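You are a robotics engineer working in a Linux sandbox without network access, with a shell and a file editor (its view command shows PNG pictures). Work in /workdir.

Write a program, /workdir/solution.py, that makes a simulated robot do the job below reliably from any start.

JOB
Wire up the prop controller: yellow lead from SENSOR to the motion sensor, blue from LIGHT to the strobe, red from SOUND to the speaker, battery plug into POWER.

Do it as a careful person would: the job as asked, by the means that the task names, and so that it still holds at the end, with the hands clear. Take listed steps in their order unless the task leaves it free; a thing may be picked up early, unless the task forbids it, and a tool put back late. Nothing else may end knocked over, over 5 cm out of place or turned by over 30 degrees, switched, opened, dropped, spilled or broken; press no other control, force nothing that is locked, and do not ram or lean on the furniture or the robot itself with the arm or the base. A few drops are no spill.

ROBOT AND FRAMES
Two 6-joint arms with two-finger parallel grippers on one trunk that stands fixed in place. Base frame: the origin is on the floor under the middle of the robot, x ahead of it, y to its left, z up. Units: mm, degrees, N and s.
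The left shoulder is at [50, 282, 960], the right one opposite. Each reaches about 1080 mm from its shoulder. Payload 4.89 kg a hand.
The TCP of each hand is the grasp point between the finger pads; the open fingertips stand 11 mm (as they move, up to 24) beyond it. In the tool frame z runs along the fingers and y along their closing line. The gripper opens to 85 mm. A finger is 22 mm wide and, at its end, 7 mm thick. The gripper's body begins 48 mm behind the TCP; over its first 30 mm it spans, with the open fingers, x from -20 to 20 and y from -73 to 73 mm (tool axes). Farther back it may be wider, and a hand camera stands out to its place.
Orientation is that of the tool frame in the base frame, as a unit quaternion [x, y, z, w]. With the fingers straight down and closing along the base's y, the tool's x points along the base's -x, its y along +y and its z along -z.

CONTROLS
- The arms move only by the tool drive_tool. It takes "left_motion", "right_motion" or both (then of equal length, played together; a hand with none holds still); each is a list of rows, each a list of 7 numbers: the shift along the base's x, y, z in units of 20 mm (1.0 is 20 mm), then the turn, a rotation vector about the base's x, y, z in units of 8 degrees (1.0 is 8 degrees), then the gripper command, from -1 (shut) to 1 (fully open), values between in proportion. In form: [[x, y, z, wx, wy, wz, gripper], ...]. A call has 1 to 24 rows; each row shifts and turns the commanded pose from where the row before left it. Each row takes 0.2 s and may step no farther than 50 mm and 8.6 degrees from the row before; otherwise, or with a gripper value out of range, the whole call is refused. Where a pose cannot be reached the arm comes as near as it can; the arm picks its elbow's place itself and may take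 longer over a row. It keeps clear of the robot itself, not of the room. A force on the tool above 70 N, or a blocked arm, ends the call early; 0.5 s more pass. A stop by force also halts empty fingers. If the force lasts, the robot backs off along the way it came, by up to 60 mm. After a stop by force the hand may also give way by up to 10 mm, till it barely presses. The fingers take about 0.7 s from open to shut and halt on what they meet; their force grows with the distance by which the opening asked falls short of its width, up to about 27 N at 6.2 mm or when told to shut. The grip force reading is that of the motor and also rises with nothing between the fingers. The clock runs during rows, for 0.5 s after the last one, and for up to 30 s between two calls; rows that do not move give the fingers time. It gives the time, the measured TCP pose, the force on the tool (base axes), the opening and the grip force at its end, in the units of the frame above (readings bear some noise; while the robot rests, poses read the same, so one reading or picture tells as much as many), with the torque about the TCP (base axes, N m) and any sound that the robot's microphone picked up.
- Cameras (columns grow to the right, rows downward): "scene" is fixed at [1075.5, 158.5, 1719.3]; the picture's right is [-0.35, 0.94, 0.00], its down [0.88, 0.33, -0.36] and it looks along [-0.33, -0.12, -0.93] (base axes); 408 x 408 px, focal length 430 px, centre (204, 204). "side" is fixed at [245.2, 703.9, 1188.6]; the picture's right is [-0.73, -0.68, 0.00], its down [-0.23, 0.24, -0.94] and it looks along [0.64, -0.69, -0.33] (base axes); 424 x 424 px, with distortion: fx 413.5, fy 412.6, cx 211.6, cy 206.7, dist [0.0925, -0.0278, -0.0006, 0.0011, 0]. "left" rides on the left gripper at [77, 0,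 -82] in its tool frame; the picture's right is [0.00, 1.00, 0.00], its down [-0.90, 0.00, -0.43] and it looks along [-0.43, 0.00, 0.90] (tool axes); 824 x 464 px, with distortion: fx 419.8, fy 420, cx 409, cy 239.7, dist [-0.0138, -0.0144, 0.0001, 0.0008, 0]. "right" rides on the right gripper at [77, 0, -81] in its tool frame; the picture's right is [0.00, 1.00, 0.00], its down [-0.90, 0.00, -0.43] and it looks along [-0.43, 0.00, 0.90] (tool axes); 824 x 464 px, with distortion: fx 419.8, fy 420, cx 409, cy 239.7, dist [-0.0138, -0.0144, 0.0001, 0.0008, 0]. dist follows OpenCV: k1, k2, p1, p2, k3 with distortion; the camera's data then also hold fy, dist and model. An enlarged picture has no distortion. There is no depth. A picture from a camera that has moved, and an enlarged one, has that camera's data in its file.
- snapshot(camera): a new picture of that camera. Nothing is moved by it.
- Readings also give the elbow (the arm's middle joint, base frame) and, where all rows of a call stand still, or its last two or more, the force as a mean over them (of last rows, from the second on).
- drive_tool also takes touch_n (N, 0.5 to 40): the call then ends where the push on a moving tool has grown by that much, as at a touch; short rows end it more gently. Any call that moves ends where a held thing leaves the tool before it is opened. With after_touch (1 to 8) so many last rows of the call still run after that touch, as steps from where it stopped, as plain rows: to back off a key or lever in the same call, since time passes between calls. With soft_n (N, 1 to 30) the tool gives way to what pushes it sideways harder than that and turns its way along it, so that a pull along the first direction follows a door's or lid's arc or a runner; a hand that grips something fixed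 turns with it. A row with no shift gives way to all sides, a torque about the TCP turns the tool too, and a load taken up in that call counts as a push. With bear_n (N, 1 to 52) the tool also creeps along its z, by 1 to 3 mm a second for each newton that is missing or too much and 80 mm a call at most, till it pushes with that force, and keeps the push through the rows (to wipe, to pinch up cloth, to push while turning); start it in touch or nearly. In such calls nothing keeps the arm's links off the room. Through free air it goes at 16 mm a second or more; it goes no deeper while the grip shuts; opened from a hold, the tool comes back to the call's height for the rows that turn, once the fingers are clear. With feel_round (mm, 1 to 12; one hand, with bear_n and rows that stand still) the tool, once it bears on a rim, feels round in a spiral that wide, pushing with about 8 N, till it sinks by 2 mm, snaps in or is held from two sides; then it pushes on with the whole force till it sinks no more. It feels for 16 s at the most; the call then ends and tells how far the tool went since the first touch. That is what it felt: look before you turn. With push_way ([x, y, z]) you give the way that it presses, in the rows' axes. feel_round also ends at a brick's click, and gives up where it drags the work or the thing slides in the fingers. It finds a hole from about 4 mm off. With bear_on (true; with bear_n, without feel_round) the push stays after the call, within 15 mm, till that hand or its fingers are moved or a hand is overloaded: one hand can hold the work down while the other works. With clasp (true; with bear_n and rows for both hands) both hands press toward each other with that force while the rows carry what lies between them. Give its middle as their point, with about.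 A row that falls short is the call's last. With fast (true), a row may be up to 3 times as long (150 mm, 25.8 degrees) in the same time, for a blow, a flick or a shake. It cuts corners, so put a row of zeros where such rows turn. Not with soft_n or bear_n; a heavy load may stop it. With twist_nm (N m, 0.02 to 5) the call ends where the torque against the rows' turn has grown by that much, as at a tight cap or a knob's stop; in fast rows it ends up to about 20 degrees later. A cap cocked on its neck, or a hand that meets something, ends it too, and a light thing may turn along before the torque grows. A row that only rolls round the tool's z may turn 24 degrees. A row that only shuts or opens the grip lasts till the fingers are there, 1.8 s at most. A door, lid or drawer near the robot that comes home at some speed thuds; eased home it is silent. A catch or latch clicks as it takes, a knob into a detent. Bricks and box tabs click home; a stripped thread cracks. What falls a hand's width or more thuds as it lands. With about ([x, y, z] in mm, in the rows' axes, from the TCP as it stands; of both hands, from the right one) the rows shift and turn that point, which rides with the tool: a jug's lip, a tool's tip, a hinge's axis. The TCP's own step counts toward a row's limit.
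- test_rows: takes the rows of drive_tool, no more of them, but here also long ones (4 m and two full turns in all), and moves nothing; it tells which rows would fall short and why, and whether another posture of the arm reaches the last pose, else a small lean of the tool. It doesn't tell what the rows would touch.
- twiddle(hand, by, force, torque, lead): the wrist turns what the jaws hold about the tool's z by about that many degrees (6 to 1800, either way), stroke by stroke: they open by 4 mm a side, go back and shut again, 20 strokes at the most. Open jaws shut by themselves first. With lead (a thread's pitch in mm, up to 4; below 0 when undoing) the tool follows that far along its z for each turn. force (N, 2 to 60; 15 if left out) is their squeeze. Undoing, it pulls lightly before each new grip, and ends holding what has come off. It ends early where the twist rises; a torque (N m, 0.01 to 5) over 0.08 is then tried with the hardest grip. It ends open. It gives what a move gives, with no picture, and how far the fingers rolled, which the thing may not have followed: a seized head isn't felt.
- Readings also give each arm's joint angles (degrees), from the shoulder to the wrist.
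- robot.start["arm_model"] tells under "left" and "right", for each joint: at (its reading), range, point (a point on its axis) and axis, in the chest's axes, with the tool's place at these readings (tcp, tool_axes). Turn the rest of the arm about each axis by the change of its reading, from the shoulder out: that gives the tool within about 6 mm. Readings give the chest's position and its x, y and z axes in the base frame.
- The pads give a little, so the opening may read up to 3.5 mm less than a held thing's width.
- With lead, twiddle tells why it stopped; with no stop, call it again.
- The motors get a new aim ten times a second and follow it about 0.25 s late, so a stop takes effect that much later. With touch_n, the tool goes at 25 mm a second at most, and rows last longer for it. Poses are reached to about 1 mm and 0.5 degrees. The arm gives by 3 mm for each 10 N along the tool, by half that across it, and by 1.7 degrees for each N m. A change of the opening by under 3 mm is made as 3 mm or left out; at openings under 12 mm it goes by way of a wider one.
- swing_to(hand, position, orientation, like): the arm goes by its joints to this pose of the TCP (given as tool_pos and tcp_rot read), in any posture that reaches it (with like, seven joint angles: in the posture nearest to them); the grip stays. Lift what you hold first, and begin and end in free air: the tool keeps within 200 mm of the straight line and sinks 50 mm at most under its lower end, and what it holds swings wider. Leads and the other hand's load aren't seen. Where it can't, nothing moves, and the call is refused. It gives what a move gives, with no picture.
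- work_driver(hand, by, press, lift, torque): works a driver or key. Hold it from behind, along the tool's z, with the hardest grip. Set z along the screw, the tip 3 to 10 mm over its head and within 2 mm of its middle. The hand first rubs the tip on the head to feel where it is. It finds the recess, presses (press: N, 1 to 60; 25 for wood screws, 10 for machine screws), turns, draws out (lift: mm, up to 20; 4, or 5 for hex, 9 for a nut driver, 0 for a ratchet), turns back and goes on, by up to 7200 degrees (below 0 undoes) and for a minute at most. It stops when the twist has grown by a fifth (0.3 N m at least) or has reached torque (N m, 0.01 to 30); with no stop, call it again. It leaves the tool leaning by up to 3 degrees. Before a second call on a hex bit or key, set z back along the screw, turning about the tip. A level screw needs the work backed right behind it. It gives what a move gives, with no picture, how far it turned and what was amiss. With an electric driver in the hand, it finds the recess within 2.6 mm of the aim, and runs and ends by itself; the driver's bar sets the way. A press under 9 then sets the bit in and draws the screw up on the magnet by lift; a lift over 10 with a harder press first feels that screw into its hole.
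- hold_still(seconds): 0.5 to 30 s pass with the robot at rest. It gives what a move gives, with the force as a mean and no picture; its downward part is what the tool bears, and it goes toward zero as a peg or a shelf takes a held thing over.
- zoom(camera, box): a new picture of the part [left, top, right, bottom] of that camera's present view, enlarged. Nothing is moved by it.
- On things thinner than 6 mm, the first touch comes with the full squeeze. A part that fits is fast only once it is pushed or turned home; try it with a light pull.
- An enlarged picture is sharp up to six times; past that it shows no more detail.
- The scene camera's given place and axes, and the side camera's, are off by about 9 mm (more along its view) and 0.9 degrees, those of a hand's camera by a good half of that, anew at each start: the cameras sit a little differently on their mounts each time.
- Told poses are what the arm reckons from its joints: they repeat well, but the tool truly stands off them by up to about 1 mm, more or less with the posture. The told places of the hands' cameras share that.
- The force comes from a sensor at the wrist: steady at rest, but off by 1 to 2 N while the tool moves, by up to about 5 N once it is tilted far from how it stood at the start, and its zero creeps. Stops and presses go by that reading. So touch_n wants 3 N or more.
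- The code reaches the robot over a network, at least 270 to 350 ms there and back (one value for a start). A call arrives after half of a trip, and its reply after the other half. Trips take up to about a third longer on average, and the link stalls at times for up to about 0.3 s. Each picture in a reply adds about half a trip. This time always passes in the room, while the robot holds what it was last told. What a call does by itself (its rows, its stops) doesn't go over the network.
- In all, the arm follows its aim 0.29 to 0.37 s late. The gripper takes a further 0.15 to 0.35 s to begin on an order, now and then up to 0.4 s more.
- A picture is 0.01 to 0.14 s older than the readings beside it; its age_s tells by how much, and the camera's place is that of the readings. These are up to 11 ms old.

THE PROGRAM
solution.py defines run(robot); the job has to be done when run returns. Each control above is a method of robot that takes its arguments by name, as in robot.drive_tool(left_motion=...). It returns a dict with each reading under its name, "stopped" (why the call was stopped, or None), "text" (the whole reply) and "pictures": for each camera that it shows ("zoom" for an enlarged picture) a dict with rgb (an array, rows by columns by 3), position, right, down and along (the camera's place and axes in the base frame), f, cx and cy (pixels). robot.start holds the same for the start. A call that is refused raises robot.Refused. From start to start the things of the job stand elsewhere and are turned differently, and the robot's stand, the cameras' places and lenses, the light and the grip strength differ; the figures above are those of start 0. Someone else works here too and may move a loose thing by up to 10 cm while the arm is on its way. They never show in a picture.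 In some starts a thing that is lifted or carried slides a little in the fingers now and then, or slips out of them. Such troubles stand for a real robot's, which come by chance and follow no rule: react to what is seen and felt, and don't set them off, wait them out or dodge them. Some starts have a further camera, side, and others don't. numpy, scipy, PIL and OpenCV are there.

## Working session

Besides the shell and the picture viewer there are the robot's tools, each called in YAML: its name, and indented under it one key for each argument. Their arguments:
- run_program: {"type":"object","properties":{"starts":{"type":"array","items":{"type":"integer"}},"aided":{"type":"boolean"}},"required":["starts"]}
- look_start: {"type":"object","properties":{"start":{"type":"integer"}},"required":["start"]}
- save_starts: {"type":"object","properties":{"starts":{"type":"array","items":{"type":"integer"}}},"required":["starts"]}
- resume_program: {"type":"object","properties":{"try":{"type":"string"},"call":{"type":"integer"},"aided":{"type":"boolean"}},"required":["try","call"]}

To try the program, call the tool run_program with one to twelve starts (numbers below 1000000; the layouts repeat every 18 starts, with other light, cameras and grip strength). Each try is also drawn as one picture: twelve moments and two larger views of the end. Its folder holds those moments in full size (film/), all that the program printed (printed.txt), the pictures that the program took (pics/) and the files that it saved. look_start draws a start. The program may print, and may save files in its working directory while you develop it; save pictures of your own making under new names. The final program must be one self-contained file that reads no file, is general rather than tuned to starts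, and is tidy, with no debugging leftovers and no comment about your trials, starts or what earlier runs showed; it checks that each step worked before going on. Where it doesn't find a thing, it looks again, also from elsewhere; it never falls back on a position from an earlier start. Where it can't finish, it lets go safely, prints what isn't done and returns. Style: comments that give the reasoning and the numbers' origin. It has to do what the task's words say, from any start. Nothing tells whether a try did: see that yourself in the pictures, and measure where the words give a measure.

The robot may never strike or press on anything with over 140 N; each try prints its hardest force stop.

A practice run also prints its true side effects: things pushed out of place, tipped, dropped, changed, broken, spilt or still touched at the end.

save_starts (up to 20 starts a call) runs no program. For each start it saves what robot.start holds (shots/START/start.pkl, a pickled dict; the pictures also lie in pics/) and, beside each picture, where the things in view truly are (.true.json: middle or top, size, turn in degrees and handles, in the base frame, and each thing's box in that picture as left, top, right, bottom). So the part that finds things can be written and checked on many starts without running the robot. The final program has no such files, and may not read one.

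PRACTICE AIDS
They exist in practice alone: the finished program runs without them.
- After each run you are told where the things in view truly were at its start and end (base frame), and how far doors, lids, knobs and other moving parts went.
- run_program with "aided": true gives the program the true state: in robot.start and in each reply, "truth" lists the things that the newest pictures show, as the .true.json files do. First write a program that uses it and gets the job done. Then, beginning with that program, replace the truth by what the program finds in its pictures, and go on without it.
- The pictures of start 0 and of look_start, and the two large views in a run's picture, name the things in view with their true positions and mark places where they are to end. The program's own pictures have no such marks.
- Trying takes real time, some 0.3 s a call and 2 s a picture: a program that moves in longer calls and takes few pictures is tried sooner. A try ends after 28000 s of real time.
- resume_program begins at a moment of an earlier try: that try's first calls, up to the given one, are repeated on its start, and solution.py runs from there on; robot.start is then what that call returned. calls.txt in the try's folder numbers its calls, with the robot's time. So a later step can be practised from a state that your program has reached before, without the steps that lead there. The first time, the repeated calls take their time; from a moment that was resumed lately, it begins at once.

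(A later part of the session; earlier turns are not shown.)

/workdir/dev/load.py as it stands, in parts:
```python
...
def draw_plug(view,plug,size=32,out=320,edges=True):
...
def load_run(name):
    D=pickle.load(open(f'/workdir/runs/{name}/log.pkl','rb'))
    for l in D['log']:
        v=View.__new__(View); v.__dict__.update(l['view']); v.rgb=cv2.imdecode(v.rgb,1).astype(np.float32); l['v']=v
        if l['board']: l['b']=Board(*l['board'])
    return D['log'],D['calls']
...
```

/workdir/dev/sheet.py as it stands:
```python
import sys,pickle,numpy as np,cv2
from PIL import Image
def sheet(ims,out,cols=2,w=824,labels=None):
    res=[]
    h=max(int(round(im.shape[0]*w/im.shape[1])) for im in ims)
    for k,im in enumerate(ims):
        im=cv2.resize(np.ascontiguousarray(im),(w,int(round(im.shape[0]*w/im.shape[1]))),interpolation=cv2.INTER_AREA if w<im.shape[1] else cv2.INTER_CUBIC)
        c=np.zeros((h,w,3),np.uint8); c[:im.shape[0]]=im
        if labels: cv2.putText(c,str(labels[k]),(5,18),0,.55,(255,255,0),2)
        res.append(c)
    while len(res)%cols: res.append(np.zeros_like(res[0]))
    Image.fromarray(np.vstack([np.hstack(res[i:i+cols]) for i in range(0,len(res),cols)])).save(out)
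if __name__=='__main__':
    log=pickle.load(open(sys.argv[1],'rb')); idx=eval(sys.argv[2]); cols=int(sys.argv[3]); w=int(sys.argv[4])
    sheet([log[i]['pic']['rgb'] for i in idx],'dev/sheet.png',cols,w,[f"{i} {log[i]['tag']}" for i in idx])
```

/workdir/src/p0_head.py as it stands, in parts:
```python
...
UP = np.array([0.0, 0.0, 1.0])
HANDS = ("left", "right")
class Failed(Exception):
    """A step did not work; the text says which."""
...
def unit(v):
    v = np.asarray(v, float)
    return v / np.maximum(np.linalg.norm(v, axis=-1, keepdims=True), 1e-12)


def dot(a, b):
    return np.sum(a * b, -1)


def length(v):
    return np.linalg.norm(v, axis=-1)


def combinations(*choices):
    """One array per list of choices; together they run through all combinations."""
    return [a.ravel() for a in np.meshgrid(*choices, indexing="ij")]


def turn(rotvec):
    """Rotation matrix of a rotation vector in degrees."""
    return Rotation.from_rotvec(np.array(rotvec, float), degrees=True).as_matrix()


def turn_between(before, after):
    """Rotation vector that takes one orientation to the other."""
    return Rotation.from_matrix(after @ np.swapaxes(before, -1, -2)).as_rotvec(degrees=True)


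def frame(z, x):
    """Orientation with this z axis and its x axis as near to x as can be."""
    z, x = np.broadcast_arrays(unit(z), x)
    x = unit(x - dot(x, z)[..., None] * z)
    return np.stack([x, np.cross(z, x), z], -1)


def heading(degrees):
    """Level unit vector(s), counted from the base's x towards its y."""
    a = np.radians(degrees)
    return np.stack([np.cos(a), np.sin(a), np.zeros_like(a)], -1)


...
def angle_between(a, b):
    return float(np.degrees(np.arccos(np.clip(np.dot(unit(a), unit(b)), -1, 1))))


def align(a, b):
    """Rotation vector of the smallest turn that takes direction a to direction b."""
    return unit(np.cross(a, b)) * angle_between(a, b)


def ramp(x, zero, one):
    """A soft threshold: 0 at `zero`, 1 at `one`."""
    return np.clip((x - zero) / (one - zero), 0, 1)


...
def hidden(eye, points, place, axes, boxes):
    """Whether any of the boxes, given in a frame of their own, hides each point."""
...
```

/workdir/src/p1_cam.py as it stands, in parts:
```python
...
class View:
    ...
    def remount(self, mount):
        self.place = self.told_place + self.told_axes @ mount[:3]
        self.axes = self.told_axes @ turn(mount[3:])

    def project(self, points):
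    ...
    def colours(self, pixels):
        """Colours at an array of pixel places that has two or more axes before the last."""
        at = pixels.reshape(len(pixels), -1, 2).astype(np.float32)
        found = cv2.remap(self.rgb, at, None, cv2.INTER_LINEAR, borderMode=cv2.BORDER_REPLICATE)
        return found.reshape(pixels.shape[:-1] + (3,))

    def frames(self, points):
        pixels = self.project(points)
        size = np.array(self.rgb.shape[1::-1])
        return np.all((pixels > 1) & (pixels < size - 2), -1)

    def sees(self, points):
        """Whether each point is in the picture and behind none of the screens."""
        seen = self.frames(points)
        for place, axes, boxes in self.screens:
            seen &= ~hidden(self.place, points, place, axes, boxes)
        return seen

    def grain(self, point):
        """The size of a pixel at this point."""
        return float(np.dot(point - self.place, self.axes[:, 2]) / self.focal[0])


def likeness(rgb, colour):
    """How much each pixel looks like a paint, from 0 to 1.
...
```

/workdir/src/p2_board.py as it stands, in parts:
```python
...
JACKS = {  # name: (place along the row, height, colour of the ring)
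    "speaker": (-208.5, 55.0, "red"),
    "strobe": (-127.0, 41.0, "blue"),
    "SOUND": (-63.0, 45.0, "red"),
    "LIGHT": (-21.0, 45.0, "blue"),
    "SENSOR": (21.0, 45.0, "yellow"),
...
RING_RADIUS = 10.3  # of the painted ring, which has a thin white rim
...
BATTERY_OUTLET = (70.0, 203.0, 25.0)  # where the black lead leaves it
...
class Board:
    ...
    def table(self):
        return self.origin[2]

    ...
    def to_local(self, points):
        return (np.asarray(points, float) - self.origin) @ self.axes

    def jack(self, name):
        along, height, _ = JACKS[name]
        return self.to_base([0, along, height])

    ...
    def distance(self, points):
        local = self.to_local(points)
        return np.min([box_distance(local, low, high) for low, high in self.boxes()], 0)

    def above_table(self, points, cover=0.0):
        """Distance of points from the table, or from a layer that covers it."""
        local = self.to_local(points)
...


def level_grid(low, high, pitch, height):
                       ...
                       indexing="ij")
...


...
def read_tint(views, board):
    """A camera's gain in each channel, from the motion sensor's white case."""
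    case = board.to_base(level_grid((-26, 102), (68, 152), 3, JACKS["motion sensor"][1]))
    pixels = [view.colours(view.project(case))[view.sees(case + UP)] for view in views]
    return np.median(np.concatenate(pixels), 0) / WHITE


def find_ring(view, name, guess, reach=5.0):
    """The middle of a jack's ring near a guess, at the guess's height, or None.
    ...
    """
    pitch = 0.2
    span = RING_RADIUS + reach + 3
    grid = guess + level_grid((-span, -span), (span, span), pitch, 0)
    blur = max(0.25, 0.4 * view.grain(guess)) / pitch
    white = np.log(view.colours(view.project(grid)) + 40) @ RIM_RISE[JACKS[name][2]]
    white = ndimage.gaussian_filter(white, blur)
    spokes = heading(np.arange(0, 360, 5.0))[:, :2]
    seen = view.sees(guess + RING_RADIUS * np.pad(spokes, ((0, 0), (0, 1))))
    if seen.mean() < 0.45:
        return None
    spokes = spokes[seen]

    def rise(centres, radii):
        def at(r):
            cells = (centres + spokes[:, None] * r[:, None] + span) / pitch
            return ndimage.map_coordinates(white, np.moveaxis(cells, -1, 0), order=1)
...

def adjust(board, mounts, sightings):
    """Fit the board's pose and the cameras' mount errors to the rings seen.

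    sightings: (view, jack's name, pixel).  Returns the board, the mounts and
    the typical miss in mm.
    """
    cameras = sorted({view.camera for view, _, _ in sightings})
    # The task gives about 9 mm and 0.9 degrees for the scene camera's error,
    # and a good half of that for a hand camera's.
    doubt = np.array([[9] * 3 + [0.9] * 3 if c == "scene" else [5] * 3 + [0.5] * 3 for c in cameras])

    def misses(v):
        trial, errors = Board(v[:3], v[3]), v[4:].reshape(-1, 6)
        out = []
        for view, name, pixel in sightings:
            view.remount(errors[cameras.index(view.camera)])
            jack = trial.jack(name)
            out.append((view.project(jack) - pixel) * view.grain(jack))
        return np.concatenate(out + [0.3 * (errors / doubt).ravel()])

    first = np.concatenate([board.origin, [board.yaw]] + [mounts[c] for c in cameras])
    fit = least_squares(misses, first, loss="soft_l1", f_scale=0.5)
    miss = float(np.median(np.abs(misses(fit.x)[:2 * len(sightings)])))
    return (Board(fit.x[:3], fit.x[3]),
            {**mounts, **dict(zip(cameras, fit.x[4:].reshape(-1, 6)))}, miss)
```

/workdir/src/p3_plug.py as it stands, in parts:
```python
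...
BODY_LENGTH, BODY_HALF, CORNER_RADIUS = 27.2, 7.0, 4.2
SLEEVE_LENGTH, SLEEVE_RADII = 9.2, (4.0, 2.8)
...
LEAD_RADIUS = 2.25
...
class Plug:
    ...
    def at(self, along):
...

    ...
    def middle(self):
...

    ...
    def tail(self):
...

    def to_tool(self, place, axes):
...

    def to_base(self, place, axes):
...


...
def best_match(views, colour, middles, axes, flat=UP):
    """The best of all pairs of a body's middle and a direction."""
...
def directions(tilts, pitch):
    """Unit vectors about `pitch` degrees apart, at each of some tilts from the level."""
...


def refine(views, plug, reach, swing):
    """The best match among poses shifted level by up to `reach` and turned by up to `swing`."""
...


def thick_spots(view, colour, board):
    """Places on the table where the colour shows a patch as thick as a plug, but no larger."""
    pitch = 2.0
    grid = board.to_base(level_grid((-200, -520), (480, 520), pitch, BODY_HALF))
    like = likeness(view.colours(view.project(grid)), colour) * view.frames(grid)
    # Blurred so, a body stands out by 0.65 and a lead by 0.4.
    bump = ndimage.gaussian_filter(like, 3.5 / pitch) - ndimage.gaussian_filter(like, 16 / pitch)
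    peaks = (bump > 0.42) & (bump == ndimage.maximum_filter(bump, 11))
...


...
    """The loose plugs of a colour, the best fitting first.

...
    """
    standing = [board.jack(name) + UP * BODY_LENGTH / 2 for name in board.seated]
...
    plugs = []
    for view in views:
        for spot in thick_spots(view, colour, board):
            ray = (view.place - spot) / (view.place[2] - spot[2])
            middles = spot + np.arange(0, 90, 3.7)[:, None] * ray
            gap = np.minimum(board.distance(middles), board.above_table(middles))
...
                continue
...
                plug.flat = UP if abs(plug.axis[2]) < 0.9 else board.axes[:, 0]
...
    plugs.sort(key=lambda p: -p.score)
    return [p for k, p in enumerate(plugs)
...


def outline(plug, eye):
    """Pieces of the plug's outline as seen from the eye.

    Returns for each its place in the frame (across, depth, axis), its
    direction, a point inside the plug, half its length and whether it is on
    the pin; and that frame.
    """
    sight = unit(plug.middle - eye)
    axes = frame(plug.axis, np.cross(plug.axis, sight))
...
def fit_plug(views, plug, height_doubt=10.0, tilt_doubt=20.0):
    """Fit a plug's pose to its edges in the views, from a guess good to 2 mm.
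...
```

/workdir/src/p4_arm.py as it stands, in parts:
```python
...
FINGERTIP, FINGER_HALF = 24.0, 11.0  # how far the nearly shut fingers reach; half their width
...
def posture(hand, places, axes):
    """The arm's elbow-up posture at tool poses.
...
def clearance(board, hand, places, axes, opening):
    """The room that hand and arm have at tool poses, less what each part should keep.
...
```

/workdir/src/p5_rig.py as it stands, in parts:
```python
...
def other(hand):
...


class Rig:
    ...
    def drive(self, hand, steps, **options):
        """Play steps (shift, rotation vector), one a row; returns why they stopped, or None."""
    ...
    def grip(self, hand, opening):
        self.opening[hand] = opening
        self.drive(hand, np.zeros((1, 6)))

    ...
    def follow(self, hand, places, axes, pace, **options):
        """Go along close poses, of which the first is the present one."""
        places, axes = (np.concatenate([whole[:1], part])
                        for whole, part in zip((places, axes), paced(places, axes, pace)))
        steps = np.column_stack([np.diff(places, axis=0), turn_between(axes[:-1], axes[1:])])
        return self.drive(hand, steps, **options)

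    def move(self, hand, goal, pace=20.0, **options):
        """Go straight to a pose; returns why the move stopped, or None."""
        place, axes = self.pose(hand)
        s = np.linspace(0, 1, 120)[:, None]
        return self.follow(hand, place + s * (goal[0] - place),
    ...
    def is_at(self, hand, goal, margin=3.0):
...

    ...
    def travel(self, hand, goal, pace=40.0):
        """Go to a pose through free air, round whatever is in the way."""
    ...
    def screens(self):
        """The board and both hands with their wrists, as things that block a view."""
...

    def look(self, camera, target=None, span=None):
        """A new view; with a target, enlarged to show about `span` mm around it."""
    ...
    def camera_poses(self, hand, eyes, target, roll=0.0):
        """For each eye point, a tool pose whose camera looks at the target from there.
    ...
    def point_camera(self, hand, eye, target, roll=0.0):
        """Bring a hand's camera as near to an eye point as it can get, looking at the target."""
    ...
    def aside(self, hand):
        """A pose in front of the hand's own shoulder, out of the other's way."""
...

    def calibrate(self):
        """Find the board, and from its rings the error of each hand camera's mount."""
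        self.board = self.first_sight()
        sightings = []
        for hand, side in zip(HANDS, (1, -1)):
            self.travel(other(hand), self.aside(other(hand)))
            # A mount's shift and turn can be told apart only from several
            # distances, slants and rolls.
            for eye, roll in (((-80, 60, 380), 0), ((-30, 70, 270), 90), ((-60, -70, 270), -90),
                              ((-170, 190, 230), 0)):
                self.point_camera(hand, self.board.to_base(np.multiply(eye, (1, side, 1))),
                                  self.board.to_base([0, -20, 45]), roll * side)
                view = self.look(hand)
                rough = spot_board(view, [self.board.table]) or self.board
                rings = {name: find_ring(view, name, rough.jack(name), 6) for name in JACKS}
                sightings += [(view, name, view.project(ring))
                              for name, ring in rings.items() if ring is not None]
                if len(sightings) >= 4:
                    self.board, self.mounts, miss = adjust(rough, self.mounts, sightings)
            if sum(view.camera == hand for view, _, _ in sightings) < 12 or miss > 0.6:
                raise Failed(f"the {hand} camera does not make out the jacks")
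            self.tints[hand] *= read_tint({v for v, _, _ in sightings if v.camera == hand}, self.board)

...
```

```bash
cd /workdir; python3 - <<'E'
s=open('src/p3_plug.py').read()
a=s.index('def thick_spots'); b=s.index('def outline(plug, eye):')
s=s[:a]+'''def thick_spots(view, colour, board):
    """Places on the table where the colour shows a patch as thick as a plug, but no larger."""
    pitch = 2.0
    grid = board.to_base(level_grid((-200, -520), (480, 520), pitch, BODY_HALF))
    like = likeness(view.colours(view.project(grid)), colour) * view.frames(grid)
    # Blurred so, a body stands out by 0.65 and a lead by 0.4.
    bump = ndimage.gaussian_filter(like, 3.5 / pitch) - ndimage.gaussian_filter(like, 16 / pitch)
    peaks = (bump > 0.42) & (bump == ndimage.maximum_filter(bump, 11))
    return grid[peaks][np.argsort(-bump[peaks])][:20]


def find_plugs(views, colour, board, anywhere=False):
    """The loose plugs of a colour, the best fitting first.

    They are sought lying level on the table or the board, and with `anywhere`
    also leaning on something or hanging by their lead.
    """
    standing = [board.jack(name) + UP * BODY_LENGTH / 2 for name in board.seated]
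    axes = directions(np.arange(-90, 91, 18) if anywhere else [0], 15)
    plugs = []
    for view in views:
        for spot in thick_spots(view, colour, board):
            ray = (view.place - spot) / (view.place[2] - spot[2])
            middles = spot + np.arange(0, 90, 3.7)[:, None] * ray
            gap = np.minimum(board.distance(middles), board.above_table(middles))
            seen = np.array([v.sees(middles) for v in views])
            shown = np.array([likeness(v.colours(v.project(middles[None]))[0], colour) for v in views])
            # It takes two views to tell where a plug is that doesn't lie on anything.
            placed = (gap < BODY_HALF + 2.5) | (anywhere & (seen.sum(0) > 1))
            middles = middles[placed & (gap > 3) & seen.any(0) & np.all(~seen | (shown > 0.3), 0)]
            if not len(middles) or any(length(middles - plug).min() < 14 for plug in standing):
                continue
            plug = best_match(views, colour, middles, axes)
            if plug.score > 0.4:
                plug.flat = UP if abs(plug.axis[2]) < 0.9 else board.axes[:, 0]
                plugs.append(refine(views, refine(views, plug, 6, 18), 2, 6))
    plugs.sort(key=lambda p: -p.score)
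    return [p for k, p in enumerate(plugs)
            if p.score > 0.6 and all(length(p.middle - q.middle) > 15 for q in plugs[:k])]


'''+s[b:]
open('src/p3_plug.py','w').write(s)
E
cat > dev/t6.py <<'E'
from load import *
T=pickle.load(open('dev/truths.pkl','rb'))
runs=sorted(glob.glob('runs/010_*'))+sorted(glob.glob('runs/009_*'))
ims=[];labs=[]
for r in runs:
    L,C=load_run(r[5:]); n=int(r.split('start')[1])%18
    views=[l['v'] for l in L[-2:]]; b=L[-1]['b']
    for v in views: v.rgb=(v.rgb/read_tint([l['v'] for l in L[1:9] if l['v'].camera==v.camera],b)).astype(np.float32)
    s=f'{n:2d} '; t=time.time()
    for col in('yellow','blue','red','black'):
        cs=np.array([x['centre'] for x in T[n] if x['name']==col+' plug'])
        s+=col[:3]+':'; fl=[]
        for p in find_plugs(views,col,b):
            e=p.at((p.pin-35)/2)-cs; e=e[length(e).argmin()]
            if length(e)<12:
                s+=f' {p.score:.2f}/{length(e):.0f}'
                if p.score<.88 and len(ims)<24:
                    for v in views: ims.append(draw_plug(v,p,out=200,edges=False)); labs.append(f'{n} {p.score:.2f}')
            else: fl.append(p.score)
        s+=f' F{max(fl):.2f} ' if fl else ' '
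    print(s,f'{time.time()-t:.1f}s')
if ims: sheet(ims,'dev/sheet.png',6,200,labs)
E
python3 dev/t6.py
```

```text
 1 yel: 1.00/1 1.00/1 F0.71 blu: 1.00/1 1.00/1 red: 1.00/1 1.00/1 F0.62 bla: 1.00/1 F0.75  5.9s
10 yel: 1.00/1 1.00/1 F0.72 blu: 1.00/1 1.00/1 red: 1.00/0 1.00/1 F0.66 bla: 0.98/1 F0.75  6.9s
12 yel: 1.00/1 1.00/3 F0.70 blu: 1.00/2 0.97/1 red: 1.00/2 1.00/1 F0.60 bla: 0.87/2 F0.83  4.0s
16 yel: 1.00/3 1.00/2 F0.79 blu: 1.00/1 1.00/3 red: 1.00/2 1.00/3 F0.73 bla: 0.96/1 F0.77  5.7s
17 yel: 1.00/1 1.00/1 F0.79 blu: 1.00/1 1.00/1 red: 1.00/2 1.00/1 bla: 0.99/1 F0.75  5.6s
 2 yel: 1.00/1 1.00/3 F0.79 blu: 1.00/1 1.00/4 red: 1.00/2 1.00/4 bla: 0.97/2 F0.83  6.6s
 3 yel: 1.00/1 1.00/2 F0.67 blu: 1.00/1 1.00/2 red: 1.00/1 1.00/2 bla: 0.98/0 F0.76  4.9s
 4 yel: 1.00/1 1.00/1 F0.67 blu: 1.00/1 1.00/1 red: 1.00/2 1.00/2 bla: 0.95/1 F0.74  6.1s
 6 yel: 1.00/2 1.00/2 F0.78 blu: 1.00/2 1.00/2 F0.61 red: 1.00/2 1.00/2 F0.76 bla: 0.91/1 F0.76  5.8s
 8 yel: 1.00/3 1.00/1 F0.73 blu: 1.00/2 1.00/3 red: 1.00/2 1.00/3 bla: 0.99/1 F0.80  8.2s
 0 yel: 1.00/2 1.00/1 F0.68 blu: 1.00/1 1.00/1 red: 1.00/1 1.00/1 F0.63 bla: 1.00/1 F0.83  7.9s
13 yel: 1.00/3 1.00/2 F0.73 blu: 1.00/2 1.00/3 red: 1.00/1 1.00/2 bla: 0.98/1 F0.80  7.0s
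 3 yel: 1.00/2 1.00/2 F0.71 blu: 1.00/1 1.00/2 F0.68 red: 1.00/2 1.00/1 bla: 1.00/10 F0.84  8.1s
```

View /workdir/dev/sheet.png

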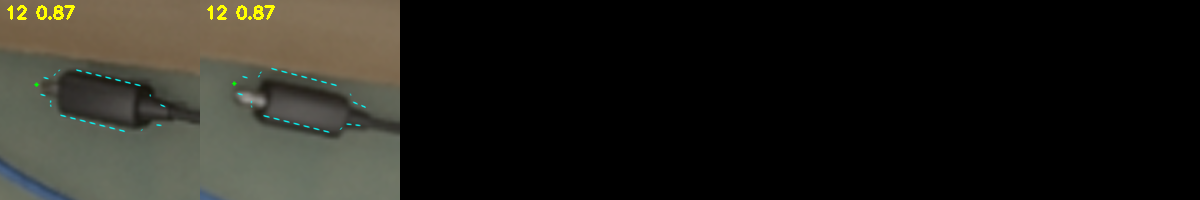

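```bash
cd /workdir; cat > dev/t7.py <<'E'
from load import *
for r in ('010_start12','010_start2','010_start8'):
    L,C=load_run(r); b=L[-1]['b']; mounts={}
    for l in L[-2:]:
        v=l['v']; mounts[v.camera]=np.r_[(v.place-v.told_place)@v.told_axes,Rotation.from_matrix(v.told_axes.T@v.axes).as_rotvec(degrees=True)]
    print(r,b.origin,b.yaw,mounts)
    for l in L[1:]:
        v=l['v']; v.remount(mounts[v.camera])
        R={n:find_ring(v,n,b.jack(n),6) for n in JACKS}
        print(' ',v.camera[0],l['tag'][:3],' '.join('   --    ' if x is None else '%4.1f,%4.1f'%tuple((x-b.jack(n))[:2]) for n,x in R.items()))
E
python3 dev/t7.py
```

```text
010_start12 [680.78  25.03 740.26] -0.3980755233354211 {'left': array([ 1.23,  3.89, 14.63,  0.02,  0.29,  0.76]), 'right': array([-0.32, -1.36, -6.74, -0.31, -0.61,  0.29])}
  l cal -0.0,-0.1 -0.1, 0.2  0.1, 0.1  0.1, 0.1  0.1, 0.2  0.1, 0.5  0.1, 0.6
  l cal    --        --        --        --        --        --        --    
  l cal    --        --        --        --        --        --        --    
  l cal    --        --        --        --        --        --        --    
  r cal    --        --        --        --        --        --        --    
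  r cal    --        --        --        --        --        --        --    
  r cal    --        --        --        --        --        --        --    
  r cal    --        --        --        --        --        --        --    
  l run -1.2, 0.4 -1.4, 0.8 -1.4, 0.7 -1.5, 0.7 -1.5, 0.8 -1.5, 1.0 -1.6, 0.9
  r run  1.8, 0.7  1.8, 0.8  1.7, 0.6  1.7, 0.5  1.7, 0.3  1.6, 0.4  1.6, 0.1
010_start2 [731.17 125.16 740.43] 0.3050191382926061 {'left': array([-1.14, -0.  ,  2.77,  0.36,  0.23, -0.26]), 'right': array([ 2.4 ,  4.02,  4.18,  0.05,  0.05, -0.05])}
  l cal -0.2,-0.3 -0.1, 0.1 -0.2, 0.2 -0.2, 0.1 -0.2, 0.0 -0.1, 0.1 -0.2,-0.3
  l cal    --        --        --        --        --        --        --    
  l cal    --        --        --        --        --        --        --    
  l cal    --        --        --        --        --        --        --    
  r cal    --        --        --        --        --        --        --    
  r cal    --        --        --        --        --        --        --    
  r cal  0.1, 0.1  0.1, 0.3  0.1, 0.1  0.1,-0.0  0.1,-0.1  0.2, 0.0  0.2,-0.2
  r cal  0.9,-0.6  0.9, 0.1  0.8, 0.3  0.8, 0.3  0.7, 0.2  1.0, 0.5  0.7, 0.3
  l run  1.3,-0.0  1.4, 0.1  1.3,-0.1  1.3,-0.3  1.3,-0.3  1.4,-0.3  1.3,-0.8
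  r run  0.1,-1.5  0.2,-1.2  0.1,-1.3  0.1,-1.4    --        --        --    
010_start8 [680.19 -25.69 740.61] -0.3517839546536419 {'left': array([ -2.56,   1.03, -14.87,  -0.18,   0.56,   0.29]), 'right': array([ 7.93, -2.73, -2.53, -0.48, -0.49,  0.48])}
  l cal    --        --        --        --        --        --        --    
  l cal    --        --        --        --        --        --        --    
  l cal    --        --        --        --        --        --        --    
  l cal    --        --        --        --        --        --        --    
  r cal -0.1,-0.2 -0.1, 0.2 -0.1, 0.2 -0.1, 0.1 -0.1, 0.1 -0.1, 0.2 -0.0,-0.0
  r cal    --      0.0, 0.3  0.0, 0.2  0.1, 0.2  0.1, 0.1  0.1, 0.2  0.1, 0.1
  r cal    --        --        --        --        --        --        --    
  r cal    --        --        --        --        --        --        --    
  l run    --        --        --        --        --        --        --    
  r run  0.9, 0.3  0.9, 0.7  0.9, 0.6  0.9, 0.5  0.9, 0.4  0.9, 0.5  0.9, 0.2
```

```bash
cd /workdir; python3 - <<'E'
s=open('src/p2_board.py').read()
s=s.replace("view.sees(guess + RING_RADIUS * np.pad(spokes, ((0, 0), (0, 1))))","view.sees(guess + RING_RADIUS * np.pad(spokes, ((0, 0), (0, 1))) + 0.5 * UP)")
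s=s.replace("[view.sees(case + UP)]","[view.sees(case)]")
s=s.replace('''def adjust(board''','''def register(view, board, names):
    """Shift a view's camera so that it sees the named rings where they are.

    This takes out what is left of the arm's and the mount's errors near those
    rings.  Returns whether any of them was found.
    """
    rings = [(board.jack(name), find_ring(view, name, board.jack(name))) for name in names]
    misses = [jack - ring for jack, ring in rings if ring is not None]
    if misses:
        view.place = view.place + np.median(misses, 0)
    return bool(misses)


def adjust(board''')
open('src/p2_board.py','w').write(s)
s=open('src/p5_rig.py').read()
s=s.replace('''                view = self.look(hand)
                rough =''','''                view = self.look(hand)
                view.screens.pop()  # the board's place is too rough yet to tell what it hides
                rough =''')
s=s.replace('''        return self.drive(hand, steps, **options)

    def move''','''        return self.drive(hand, steps, **options)

    def settle(self, hand):
        self.drive(hand, np.zeros((2, 6)))

    def move''')
s=s.replace('''    def settle(self, hand):
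        self.drive(hand, np.zeros((2, 6)))

''','')
s=s.replace('''        steps = np.column_stack([np.diff(places, axis=0), turn_between(axes[:-1], axes[1:])])
        return self.drive(hand, steps, **options)''','''        steps = np.column_stack([np.diff(places, axis=0), turn_between(axes[:-1], axes[1:])])
        # The arm lags by a third of a second: a still row lets it come to rest.
        return self.drive(hand, np.vstack([steps, np.zeros(6)]), **options)''')
open('src/p5_rig.py','w').write(s)
E
cat > dev/t7.py <<'E'
from load import *
for r in sorted(glob.glob('runs/010_*'))[:10]:
    L,C=load_run(r[5:]); b=L[-1]['b']; mounts={}
    for l in L[-2:]:
        v=l['v']; mounts[v.camera]=np.r_[(v.place-v.told_place)@v.told_axes,Rotation.from_matrix(v.told_axes.T@v.axes).as_rotvec(degrees=True)]
    S=[]
    for l in L[1:]:
        v=l['v']; v.remount(mounts[v.camera]); v.screens=v.screens[:2]
        R={n:find_ring(v,n,b.jack(n),6) for n in JACKS}
        l['S']=[(v,n,v.project(x)) for n,x in R.items() if x is not None]
    b,mounts,miss=adjust(b,mounts,sum([l['S'] for l in L[1:9]],[]))
    out=''
    for l in L[1:]:
        v=l['v']; v.remount(mounts[v.camera])
        e=np.mean([(v.project(b.jack(n))-p)*v.grain(b.jack(n)) for _,n,p in l['S']],0)
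        out+=f" {len(l['S'])}:{length(e):.1f}"
    print(r[14:],b.origin,round(b.yaw,2),round(miss,2),out)
E
python3 dev/t7.py
```

```text
1 [680.14  75.2  740.33] -0.13 0.17  7:0.1 5:0.4 6:0.2 6:0.3 7:0.2 6:0.4 7:0.2 7:0.2 7:0.3 7:0.2
10 [679.34  25.24 739.63] -0.05 0.24  7:0.2 5:0.6 6:0.6 6:0.2 7:0.2 6:0.7 5:0.4 7:0.5 7:0.6 7:0.4
12 [680.69  25.06 740.33] -0.44 0.2  7:0.1 5:1.2 6:0.4 6:0.4 7:0.1 6:0.7 6:0.3 7:0.3 7:1.6 7:2.0
16 [680.16  74.42 739.88] -0.35 0.12  7:0.1 5:0.8 6:0.4 5:0.0 7:0.1 6:0.4 7:0.2 7:0.2 7:1.3 7:1.2
17 [679.7  125.9  739.56] 0.17 0.2  7:0.2 6:0.8 6:0.4 7:0.2 7:0.2 6:0.7 7:0.6 7:0.2 7:0.6 7:0.3
2 [731.17 125.15 740.43] 0.3 0.16  7:0.1 5:0.4 6:0.3 6:0.2 7:0.1 6:0.6 7:0.1 7:0.6 7:1.4 4:1.3
21 [729.89 125.84 739.83] 0.24 0.26  7:0.3 5:0.7 6:0.3 5:0.6 7:0.1 6:0.4 7:0.7 7:0.3 7:1.3 4:0.9
4 [730.09  75.92 740.28] 0.03 0.26  7:0.2 5:2.0 6:0.6 4:0.5 7:0.1 6:0.6 7:0.5 7:0.1 7:0.6 4:1.0
6 [680.49  24.84 740.61] -0.28 0.14  7:0.1 5:0.5 6:0.4 6:0.1 6:0.1 6:0.5 5:0.7 7:0.0 7:1.1 7:0.7
numpy/_core/fromnumeric.py:3860: RuntimeWarning: Mean of empty slice.
  return _methods._mean(a, axis=axis, dtype=dtype,
numpy/_core/_methods.py:144: RuntimeWarning: invalid value encountered in scalar divide
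  ret = ret.dtype.type(ret / rcount)
Traceback (most recent call last):
  File "/workdir/dev/t7.py", line 16, in <module>
    out+=f" {len(l['S'])}:{length(e):.1f}"
                           ~~~~~~^^^
  File "all_src", line 41, in length
numpy.exceptions.AxisError: axis -1 is out of bounds for array of dimension 0
```

```bash
cd /workdir; cat > src/p6_grip.py <<'E'
# ---------------------------------------------------------------- choosing poses

LEAD_LENGTHS = {"yellow": 320.0, "blue": 320.0, "red": 320.0, "black": 255.0}
RELEASE_OPENING = 24.0  # 5 mm of air beside a plug, and clear of the next one, 42 mm away
APPROACH = 65.0  # from this far back the hand's own camera has the whole plug in view


@dataclass
class Grip:
    hand: str
    place: np.ndarray
    axes: np.ndarray
    opening: float
    firm: bool  # fit for pushing the plug in; else only for moving it to a better place
    cost: float

    def backed_off(self, by):
        return self.place - by * self.axes[:, 2], self.axes


def grip_poses(plug, slant, roll, side, back, depth, offset):
    """Tool poses with a finger on each side of a plug.

    slant: between the fingers and the plug's axis; roll: about that axis;
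    side: 1 with the camera towards the pin, else -1; back: of the fingertips'
    middle behind the face; depth: of their lower corner past the axis;
    offset: off centre along the closing line.
    """
    up = turn(roll[:, None] * plug.axis) @ frame(plug.axis, plug.flat)[:, 0]
    sin, cos = np.sin(np.radians(slant))[:, None], np.cos(np.radians(slant))[:, None]
    axes = frame(cos * plug.axis - sin * up, side[:, None] * (sin * plug.axis + cos * up))
    tips = (plug.at(-back) - (depth[:, None] - FINGER_HALF * np.abs(cos)) * up
            + offset[:, None] * axes[..., 1])
    return tips - FINGERTIP * axes[..., 2], axes


def clutter(views, points, board, plug):
    """Those of the points at which the views agree on a lead or a prop, other than this plug."""
    taken = np.zeros(len(points), bool)
    pixels = [view.colours(view.project(points[None]))[0] for view in views]
    seen = np.array([view.sees(points) for view in views])
    own_axes = frame(plug.axis, plug.flat)
    for colour in ("yellow", "blue", "red", "black", "orange"):
        half = BODY_HALF + (4 if colour in (plug.colour, "black") else 0)  # its blur and shadow
        own = [((-half, -half, -BODY_LENGTH - half + 5), (half, half, half - 5)),
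               ((3 - half, 3 - half, -BODY_LENGTH - 16), (half - 3, half - 3, plug.pin + 2))]
        told = seen & ~np.array([hidden(v.place, points, plug.face, own_axes, own) for v in views])
        shown = np.array([likeness(rgb, colour) > 0.5 for rgb in pixels])
        found = told.any(0) & np.all(shown | ~told, 0)
        if colour in ("black", "orange"):  # the boxes and their shade are known already
            found[found] = board.distance(points[found]) > 4
        taken |= found
    return points[taken]


def clutter_near(views, board, plug):
    """Points on the leads that lie beside a plug or pass over it."""
    span = np.array([50.0, 50.0])
    floor = level_grid(plug.middle[:2] - span, plug.middle[:2] + span, 1.5, 0).reshape(-1, 3)
    rest = min(plug.middle[2], plug.tip[2], plug.tail[2]) - BODY_HALF
    rest = board.table if rest < board.table + 6 else rest
    lying = clutter(views, floor + (rest + LEAD_RADIUS) * UP, board, plug) + 0.9 * LEAD_RADIUS * UP
    above = np.concatenate([floor + (rest + height) * UP for height in (16, 23, 30)])
    above = above[np.sum([view.sees(above) for view in views], 0) > 1]
    return np.concatenate([lying, clutter(views, above, board, plug)]) if len(above) else lying


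def in_the_jaws(points, places, axes, openings):
    """For each tool pose, how many of the points the fingers would land on or pinch."""
    counts = []
    for place, rot, opening in zip(places, axes, openings):
        x, y, z = np.abs(((points - place) @ rot - [0, 0, FINGERTIP - 20]).T)
        counts.append(np.sum((x < FINGER_HALF + 1) & (z < 20.3) & (y > 3) & (y < opening / 2 + 8)))
    return np.array(counts)


def upright_pose(board, hand, held, jack):
    """The tool pose that seats a held plug in a jack, or None.

    The hand stands on the robot's side, if it can a little towards its own
    shoulder, which leaves the view free for the other hand's camera.
    """
    azimuths = np.arange(-50, 51, 5.0)
    axes = frame(-UP, heading(board.yaw + azimuths)) @ frame(held.axis, UP).T
    places = board.jack(jack) - axes @ held.face
    slack = np.minimum(*(posture(hand, places + rise * UP, axes).slack for rise in (0, 100)))
    room = clearance(board, hand, places + 3 * UP, axes, RELEASE_OPENING)
    costs = np.abs(azimuths - (-10 if hand == "left" else 10)) / 30 + ramp(slack, 50, 10) + ramp(room, 6, 0)
    costs[(slack < 10) | (room < 0)] = np.inf
    return (places[costs.argmin()], axes[costs.argmin()]) if np.isfinite(costs.min()) else None


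def best_grip(board, plug, jack, views, hands=HANDS):
    """The best way to take a plug, or None."""
    rolls = (-16, -8, 0, 8, 16) if abs(plug.axis[2]) < 0.7 else np.arange(0, 360, 15)
    depths, jaws = (5.5, 3.8, 2.0), np.array([(26, 0), (20, 0), (22, -2.5), (22, 2.5)])
    # A firm grip takes the body's rear, so that the fingers' other corner ends
    # 3.5 mm above the box.  Any part will do to drag a plug by, even its sleeve.
    firm = combinations(np.arange(50, 81, 5.0), rolls, [1], [0], depths, range(len(jaws)))
    firm[3] = 3.5 + FINGER_HALF * np.sin(np.radians(firm[0]))
    loose = combinations(np.arange(45, 136, 15.0), rolls, (1, -1), (0, 13.6, 27, 40), depths, range(len(jaws)))
    slant, roll, side, back, depth, jaw = (np.concatenate(pair) for pair in zip(firm, loose))
    opening, offset = jaws[jaw].T
    places, axes = grip_poses(plug, slant, roll, side, back, depth, offset)
    # The deeper the pads cover the body's flat sides, the less it can turn between them.
    cover = depth - FINGER_HALF * np.abs(np.cos(np.radians(slant)))
    is_firm = (np.arange(len(slant)) < len(firm[0])) & (cover > -2)
    costs = (np.where(is_firm, np.abs(slant - 65) / 40, 3 + np.abs(back - 13.6) / 12)
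             + 0.8 * ramp(cover, 1, -3) + np.abs(np.sin(np.radians(2 * roll))) + 0.3 * (jaw > 0))
    leads = clutter_near(views, board, plug)
    grips = []
    for hand in hands:
        slack = np.minimum(posture(hand, places, axes).slack,
                           posture(hand, places - APPROACH * axes[..., 2], axes).slack)
        totals = np.where(slack > 5, costs + 2 * ramp(slack, 45, 5) ** 2, np.inf)
        for width in np.unique(opening):
            some = np.isfinite(totals) & (opening == width)
            if some.any():
                room = clearance(board, hand, places[some], axes[some], width)
                totals[some] += np.where(room > 0.3, 1.2 * ramp(room, 1.5, 0.3), np.inf)
        some = np.isfinite(totals)
        totals[some] += 6 * np.sqrt(in_the_jaws(leads, places[some], axes[some], opening[some]) / 20)
        for k in np.argsort(totals)[:min(60, some.sum())]:
            if not is_firm[k] or upright_pose(board, hand, plug.to_tool(places[k], axes[k]), jack):
                grips.append(Grip(hand, places[k], axes[k], opening[k], bool(is_firm[k]), totals[k]))
                break
    return min(grips, key=lambda grip: grip.cost, default=None)


def anchor(board, colour):
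    """Where the other end of a plug's lead is fixed, or None if it is loose."""
    if colour == "black":
        return board.to_base(BATTERY_OUTLET)
    mates = [name for name in board.seated if JACKS[name][2] == colour]
    return board.jack(mates[0]) + (BODY_LENGTH + SLEEVE_LENGTH) * UP if mates else None


def resting_pose(board, hand, held, origin, views):
    """A tool pose that lays a held plug down where it is easy to take again, or None.

    origin: the plug as it lay before.  It should end up near there, but clear
    of the board and the other leads, and well within a hand's reach.
    """
    x, y, yaw = combinations(np.arange(125, 300, 15.0), np.arange(-260, 261, 20.0), np.arange(0, 360, 15.0))
    middles, ways = board.to_base(np.column_stack([x, y, np.full_like(x, BODY_HALF)])), heading(yaw)
    axes = frame(ways, UP) @ frame(held.axis, -UP).T
    places = middles - axes @ held.middle
    shift = length(middles - origin.middle)
    costs = shift / 100 + np.arccos(np.clip(ways @ origin.axis, -1, 1)) + 2 * ramp(shift, 30, 15)

    floor = board.to_base(level_grid((90, -360), (360, 360), 3, LEAD_RADIUS)).reshape(-1, 3)
    taken = clutter(views, floor, board, origin)
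    own = np.max([likeness(v.colours(v.project(taken[None]))[0], held.colour) for v in views], 0) > 0.5
    spine = middles[:, None] + np.linspace(-25, 15 + held.pin, 5)[:, None] * ways[:, None]
    if not own.all():
        costs += 3 * ramp(cKDTree(taken[~own]).query(spine)[0].min(1), 32, 10)
    costs += 3 * ramp(board.distance(spine).min(1), 45, 20)
    # How well the usual firm grip, slanted by 60 degrees, would reach it there.
    usual = frame(0.5 * ways - 0.87 * UP, ways)
    reach = np.max([posture(h, middles - 80 * usual[..., 2], usual).slack for h in HANDS], 0)
    costs += 4 * ramp(reach, 55, 5)
    fixed = anchor(board, held.colour)
    if fixed is not None:
        slackest = max(LEAD_LENGTHS[held.colour] - 60, length(origin.tail - fixed))
        costs[length(spine[:, 0] - fixed) > slackest] = np.inf
    costs[np.minimum(*(posture(hand, places + rise * UP, axes).slack for rise in (0, 40))) < 6] = np.inf
    for k in np.argsort(costs)[:200]:
        if np.isfinite(costs[k]) and clearance(board, hand, places[k] + 3 * UP, axes[k], RELEASE_OPENING) > 0:
            return places[k], axes[k]
    return None


E
cat > src/p7_job.py <<'E'
# ---------------------------------------------------------------- the job

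STEPS = ("SENSOR", "motion sensor", "LIGHT", "strobe", "SOUND", "speaker", "POWER")
HOVER = 7.0  # of the pin's tip above the jack while it is measured


class Job:
    def __init__(self, rig):
        self.rig = rig
        self.held = None  # (hand, the plug in its tool frame, the plug as it lay)
        self.views = []  # of the last survey

    @property
    def board(self):
        return self.rig.board

    # ---- finding a plug

    def survey(self, further=False):
        """Look over the table with both hands' cameras; `further` looks from nearer the robot."""
        rig, views = self.rig, []
        for hand in HANDS:
            rig.grip(hand, 85.0)
            rig.lookout(hand, further)
        for hand in HANDS:
            views.append(rig.look(hand))
            register(views[-1], self.board, [name for name in JACKS if name not in self.board.seated])
        self.views = views
        return views

    def loose_plugs(self, colour):
        """The plugs of a colour that are not in a jack."""
        fixed = anchor(self.board, colour)
        for further in (False, True):
            views = self.survey(further)
            for anywhere in (False, True):
                plugs = [plug for plug in find_plugs(views, colour, self.board, anywhere)
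                         if plug.score > 0.85 and (
                             fixed is None or length(plug.tail - fixed) < LEAD_LENGTHS[colour] + 10)]
                if plugs:
                    return plugs[:2 if fixed is None else 1]
        raise Failed(f"no loose {colour} plug is in sight")

    def choose(self, jack):
        """The plug to take for a jack, and how."""
        plugs = self.loose_plugs(JACKS[jack][2])
        options = []
        for plug in plugs:
            grip = best_grip(self.board, plug, jack, self.views)
            if grip is None:
                continue
            # A lead that is plugged in leaves its other end lying within about
            # 240 mm of the jack; that end should not be drawn against the board.
            for mate in (p for p in plugs if p is not plug):
                away = (mate.tail - self.board.jack(jack)) * [1, 1, 0]
                drawn = self.board.jack(jack) + away * min(1, 240 / length(away))
                if length(away) > 240:
                    grip.cost += 0.3 + 4 * ramp(self.board.to_local(drawn)[0], 140, 95)
            options.append((plug, grip))
        if not options:
            raise Failed(f"no hand can get at a {plugs[0].colour} plug")
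        return min(options, key=lambda option: option[1].cost)

    def inspect(self, plug, grip, jack):
        """Measure a plug from close by, and choose the grip anew.

        The last picture is taken just before the fingers go down, in case the
        plug was moved while the arm was on its way.
        """
        rig, hand = self.rig, grip.hand
        rig.travel(other(hand), rig.aside(other(hand)))
        rig.grip(hand, 60.0)
        above = grip.backed_off(APPROACH + 25)
        # A first look from 30 degrees to the side gives the plug's height and tilt.
        swings = turn(np.array([-30, 30, -20, 20, -10, 10])[:, None] * plug.axis)
        places, axes = plug.middle + swings @ (above[0] - plug.middle), swings @ grip.axes
        room = np.minimum(rig.room(hand, places, axes), 20)
        views = []
        for pose in ((places[room.argmax()], axes[room.argmax()]), grip.backed_off(APPROACH)):
            rig.travel(hand, pose)
            views.append(rig.look(hand, plug.middle, 110))
        near = [p for anywhere in (False, True) for p in find_plugs(views, plug.colour, self.board, anywhere)
                if length(p.middle - plug.middle) < 30]
        if not near:
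            raise Failed(f"the {plug.colour} plug is no longer where it was")
        fits = [fit_plug(views, p, 3, 8) for p in near[:1] + near[1:][-1:]]
        plug = max(fits, key=lambda p: p.score)
        if plug.score < 0.4:
            raise Failed(f"the {plug.colour} plug cannot be made out from close by")
        grip = best_grip(self.board, plug, jack, views, [hand])
        if grip is None:
            raise Failed(f"the {hand} hand cannot get at the {plug.colour} plug")
        return plug, grip

    # ---- handling it

    def take(self, plug, grip):
        rig, hand = self.rig, grip.hand
        rig.travel(hand, grip.backed_off(APPROACH))
        rig.grip(hand, grip.opening)
        rig.move(hand, grip.backed_off(16))
        rig.move(hand, grip.backed_off(0), 4, touch_n=5)
        short = dot(grip.place - rig.pose(hand)[0], grip.axes[:, 2])
        if short > 3:
            raise Failed(f"the fingers met something {short:.0f} mm above the {plug.colour} plug")
        rig.grip(hand, 0.0)
        # The jaws centre the plug and turn its flat sides into their own planes.
        held = plug.to_tool(*rig.pose(hand))
        axis = unit(held.axis * [1, 0, 1])
        held = Plug(plug.colour, held.middle * [1, 0, 1] + axis * BODY_LENGTH / 2, axis, np.eye(3)[1])
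        self.held = (hand, held, plug)
        width = rig.width(hand)
        if width < 2 or (grip.firm and not 12.5 < width < 16.8):
            raise Failed(f"the jaws closed to {width:.0f} mm on the {plug.colour} plug")

    def check_hold(self):
        hand, held, _ = self.held
        if self.rig.width(hand) < 12:
            raise Failed(f"the {held.colour} plug has slipped from the fingers")

    def lift(self, by):
        """Raise the holding hand, leaning towards the robot where its reach asks for that."""
        hand = self.held[0]
        place, axes = self.rig.pose(hand)
        places = place + by * (UP - np.linspace(0, 0.8, 5)[:, None] * heading(0.0))
        slack = np.minimum(posture(hand, places, np.broadcast_to(axes, (5, 3, 3))).slack, 10)
        self.rig.move(hand, (places[slack.argmax()], axes), 12)

    def lay_down(self):
        """Put the held plug on a free spot of the table."""
        rig, (hand, held, origin) = self.rig, self.held
        pose = resting_pose(self.board, hand, held, origin, self.views)
        if pose is None:
            raise Failed(f"there is no place to lay the {held.colour} plug down")
        rig.travel(hand, (pose[0] + 25 * UP, pose[1]), 15)
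        rig.move(hand, (pose[0] - 3 * UP, pose[1]), 5, touch_n=4)
        self.let_go(hand)

    def let_go(self, hand):
        self.rig.grip(hand, RELEASE_OPENING)
        self.held = None
        place, axes = self.rig.pose(hand)
        self.rig.move(hand, (place - 55 * axes[:, 2], axes), 15)

    def carry(self, jack):
        """Stand the held plug on end above its jack."""
        rig, (hand, held, _) = self.rig, self.held
        pose = upright_pose(self.board, hand, held, jack)
        if pose is None:
            raise Failed(f"the {hand} hand cannot get at {jack}")
        # Pass high over the boxes and the other leads, as far as the lead allows;
        # its bends at both ends use up about 70 mm.
        rises = np.arange(60, 19, -10.0) + held.pin
        fixed = anchor(self.board, held.colour)
        if fixed is not None:
            tails = pose[0] + pose[1] @ held.tail + rises[:, None] * UP
            rises = np.append(rises[length(tails - fixed) < LEAD_LENGTHS[held.colour] - 70], rises[-1])
        self.lift(80)
        rig.travel(hand, (pose[0] + rises[0] * UP, pose[1]), 15)
        self.check_hold()
        rig.move(hand, (pose[0] + (held.pin + 18) * UP, pose[1]), 12)
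        rig.move(hand, (pose[0] + (held.pin + HOVER + 2) * UP, pose[1]), 5, touch_n=5)

    # ---- lining it up

    def vantages(self, jack):
        """Poses from which the free hand's camera sees pin and ring: (pose, azimuth, cost)."""
        rig, (hand, held, _) = self.rig, self.held
        target, plug = self.board.jack(jack), held.to_base(*rig.pose(hand))
        azimuth, elevation, distance = combinations(np.arange(0, 360, 10.0), (24, 33, 42), (250, 340))
        rise = np.radians(elevation)[:, None]
        eyes = target + distance[:, None] * (np.cos(rise) * heading(azimuth) + np.sin(rise) * UP)
        ring = target + 0.5 * UP + 12 * heading(np.arange(0, 360, 30.0))
        sides = BODY_HALF * 1.3 * heading(np.arange(0, 360, 60.0))
        pin = np.concatenate([plug.at(s) + 0.5 * sides for s in (2, plug.pin - 2)])
        body = np.concatenate([plug.at(s) + sides for s in (-3, -12, -22, -32)])
        marks = np.concatenate([ring, pin, body])
        weights = np.concatenate([np.full(len(part), share / len(part))
                                  for part, share in ((ring, 4), (pin, 4), (body, 2))])
        screens = [rig.screens()[HANDS.index(hand)], rig.screens()[-1]]
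        unseen = np.array([weights @ np.any([hidden(eye, marks, *s) for s in screens], 0) for eye in eyes])
        fair = unseen < 2.2
        places, axes, costs = rig.camera_poses(other(hand), eyes[fair], target + 15 * UP)
        costs = 0.4 * costs + unseen[fair] + distance[fair] / 600 + np.abs(elevation[fair] - 30) / 50
        return [((places[k], axes[k]), azimuth[fair][k], costs[k])
                for k in np.argsort(costs) if np.isfinite(costs[k])]

    def measure(self, jack, vantages):
        """The held plug's pose against its jack, from two sides that lie well apart."""
        rig, (hand, held, _) = self.rig, self.held
        guess = held.to_base(*rig.pose(hand))
        views, used, tried = [], [], []
        while len(tried) < 5:
            def worth(vantage):
                pose, azimuth, cost = vantage
                if any(abs(azimuth - a) < 15 for a in tried):
                    return np.inf
                if used:
                    return cost + 3 * ramp(max(abs(np.sin(np.radians(azimuth - a))) for a in used), 0.9, 0.3)
                return cost - 2 * rig.is_at(other(hand), pose) + min(
                    c + 3 * ramp(abs(np.sin(np.radians(azimuth - a))), 0.9, 0.3) for _, a, c in vantages) / 2
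            vantage = min(vantages, key=worth, default=None)
            if vantage is None or not np.isfinite(worth(vantage)):
                break
            tried.append(vantage[1])
            rig.travel(other(hand), vantage[0])
            view = rig.look(other(hand), (self.board.jack(jack) + guess.tail) / 2, 75 + held.pin)
            if not register(view, self.board, [jack]):
                continue
            views.append(view)
            used.append(vantage[1])
            if len(views) > 1:
                plug = fit_plug(views, self.slid(views, guess))
                if plug.score > 0.45:
                    self.held = (hand, plug.to_tool(*rig.pose(hand)), self.held[2])
                    return plug
        raise Failed(f"the {held.colour} plug cannot be made out above {jack}")

    def slid(self, views, guess):
        """The best match among the poses to which a plug can slide between the pads."""
        axes = self.rig.pose(self.held[0])[1]
        for reach, swing in ((12, 35), (2.5, 6)):
            steps = np.linspace(-reach, reach, 11)
            shifts = np.column_stack(combinations(steps, (-1.5, 0, 1.5), steps)) @ axes.T
            ways = turn(np.linspace(-swing, swing, 9)[:, None] * axes[:, 1]) @ guess.axis
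            guess = best_match(views, guess.colour, guess.middle + shifts, ways, guess.flat)
        return guess

    def line_up(self, jack):
        """Bring the pin upright and over the hole, until a fresh measurement agrees."""
        rig, hand = self.rig, self.held[0]
        vantages = self.vantages(jack)
        for _ in range(4):
            plug = self.measure(jack, vantages)
            lean = align(plug.axis, -UP)
            miss = length((plug.tip - self.board.jack(jack))[:2])
            axes = turn(lean) @ rig.pose(hand)[1]
            rig.move(hand, (self.board.jack(jack) + HOVER * UP - axes @ self.held[1].tip, axes), 4)
            # The arm's readings can be trusted over a correction this small.
            if length(lean) < 3 and miss < 4:
                return
        raise Failed(f"the {plug.colour} plug does not stay lined up with {jack}")

    def tip(self, jack):
        """The pin's tip from the jack's mouth."""
        hand, held, _ = self.held
        return held.to_base(*self.rig.pose(hand)).tip - self.board.jack(jack)

E
python3 - <<'E'
s=open('/workdir/src/p5_rig.py').read()
s=s.replace('''    def calibrate(self):''','''    def lookout(self, hand, further=False):
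        """Point a hand's camera at the leads from high above, or at the board's near side."""
        side = 1 if hand == "left" else -1
        eye, target = ((-90, 260, 380), (40, 60, 0)) if further else ((40, 190, 420), (190, 110, 0))
        self.point_camera(hand, *(self.board.to_base(np.multiply(p, (1, side, 1))) for p in (eye, target)))

    def calibrate(self):''')
s=s.replace('''            for eye, roll in (((-80, 60, 380), 0), ((-30, 70, 270), 90), ((-60, -70, 270), -90),
                              ((-170, 190, 230), 0)):
                self.point_camera(hand, self.board.to_base(np.multiply(eye, (1, side, 1))),
                                  self.board.to_base([0, -20, 45]), roll * side)
''','''            for eye, target, roll in (((-80, 0, 380), (0, 0, 45), 0), ((-30, 70, 270), (0, 50, 45), 90),
                                      ((-60, -90, 270), (0, -70, 45), -90),
                                      ((-170, 190, 230), (0, 0, 45), 0), ((40, 230, 400), (130, 130, 0), 0)):
                self.point_camera(hand, *(self.board.to_base(np.multiply(p, (1, side, 1)))
                                          for p in (eye, target)), roll * side)
''')
s=s.replace('''        self.opening[hand] = opening
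        self.drive(hand, np.zeros((1, 6)))''','''        if opening != self.opening[hand]:
            self.opening[hand] = opening
            self.drive(hand, np.zeros((1, 6)))''')
open('/workdir/src/p5_rig.py','w').write(s)
E
cat > dev/t8.py <<'E'
from load import *
runs=sorted(glob.glob('runs/010_*'))+sorted(glob.glob('runs/009_*'))[:2]
for r in runs:
    L,C=load_run(r[5:]); n=int(r.split('start')[1])%18
    views=[l['v'] for l in L[-2:]]; b=L[-1]['b']
    for v in views:
        v.rgb=(v.rgb/read_tint([l['v'] for l in L[1:9] if l['v'].camera==v.camera],b)).astype(np.float32); register(v,b,JACKS)
    s=f'{n:2d} '; t=time.time()
    for col,j in(('yellow','SENSOR'),('blue','LIGHT'),('red','SOUND'),('black','POWER')):
        s+=col[:3]+':'
        for p in [p for p in find_plugs(views,col,b) if p.score>.85]:
            g=best_grip(b,p,j,views)
            s+=' none' if g is None else f" {g.hand[0]}{'F' if g.firm else 'l'}{angle_between(g.axes[:,2],p.axis):.0f}/{g.cost:.1f}"
        s+='  '
    print(s,f'{time.time()-t:.0f}s',flush=True)
E
python3 dev/t8.py
```

```text
 1 yel: ll105/4.6 rl105/4.4  blu: ll105/4.4 rl105/4.4  red: ll120/8.1 none  bla: ll90/4.5   12s
10 yel:  blu:  red:  bla:   1s
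12 yel:  blu:  red:  bla:   1s
16 yel: rl105/4.4 ll90/4.1  blu: ll90/10.3 rl135/3.7  red: lF80/1.0 rl105/8.3  bla: ll90/9.1   14s
17 yel: ll120/14.0 rl90/4.4  blu: ll120/4.6 rl90/4.4  red: ll105/9.0 rl120/7.9  bla: ll105/5.1   13s
 2 yel: ll105/5.1 rl120/7.1  blu: ll120/5.0 rl90/4.4  red: ll105/10.8 rl105/11.6  bla: ll60/11.0   11s
 3 yel:  blu:  red:  bla:   1s
 4 yel: ll105/5.1 rl120/4.8  blu: ll120/6.2 ll60/25.5  red: none rl135/9.5  bla: rl120/4.7   11s
 6 yel: ll105/5.1 rl90/5.9  blu: none rl90/4.4  red: lF50/4.3 ll90/4.4  bla: rl105/14.1   14s
 8 yel: lF65/0.0 rF70/0.6  blu: rF65/0.0 rF65/0.0  red: lF80/2.7 rF80/0.9  bla: rF80/0.6   16s
 0 yel: ll105/3.6 rl120/5.7  blu: ll90/4.4 rl105/5.2  red: ll135/9.4 none  bla: rl120/16.3   14s
13 yel:  blu:  red:  bla:   1s
numpy/_core/fromnumeric.py:3860: RuntimeWarning: Mean of empty slice.
  return _methods._mean(a, axis=axis, dtype=dtype,
numpy/_core/_methods.py:136: RuntimeWarning: invalid value encountered in divide
  ret = um.true_divide(
all_src:491: RuntimeWarning: Mean of empty slice.
```

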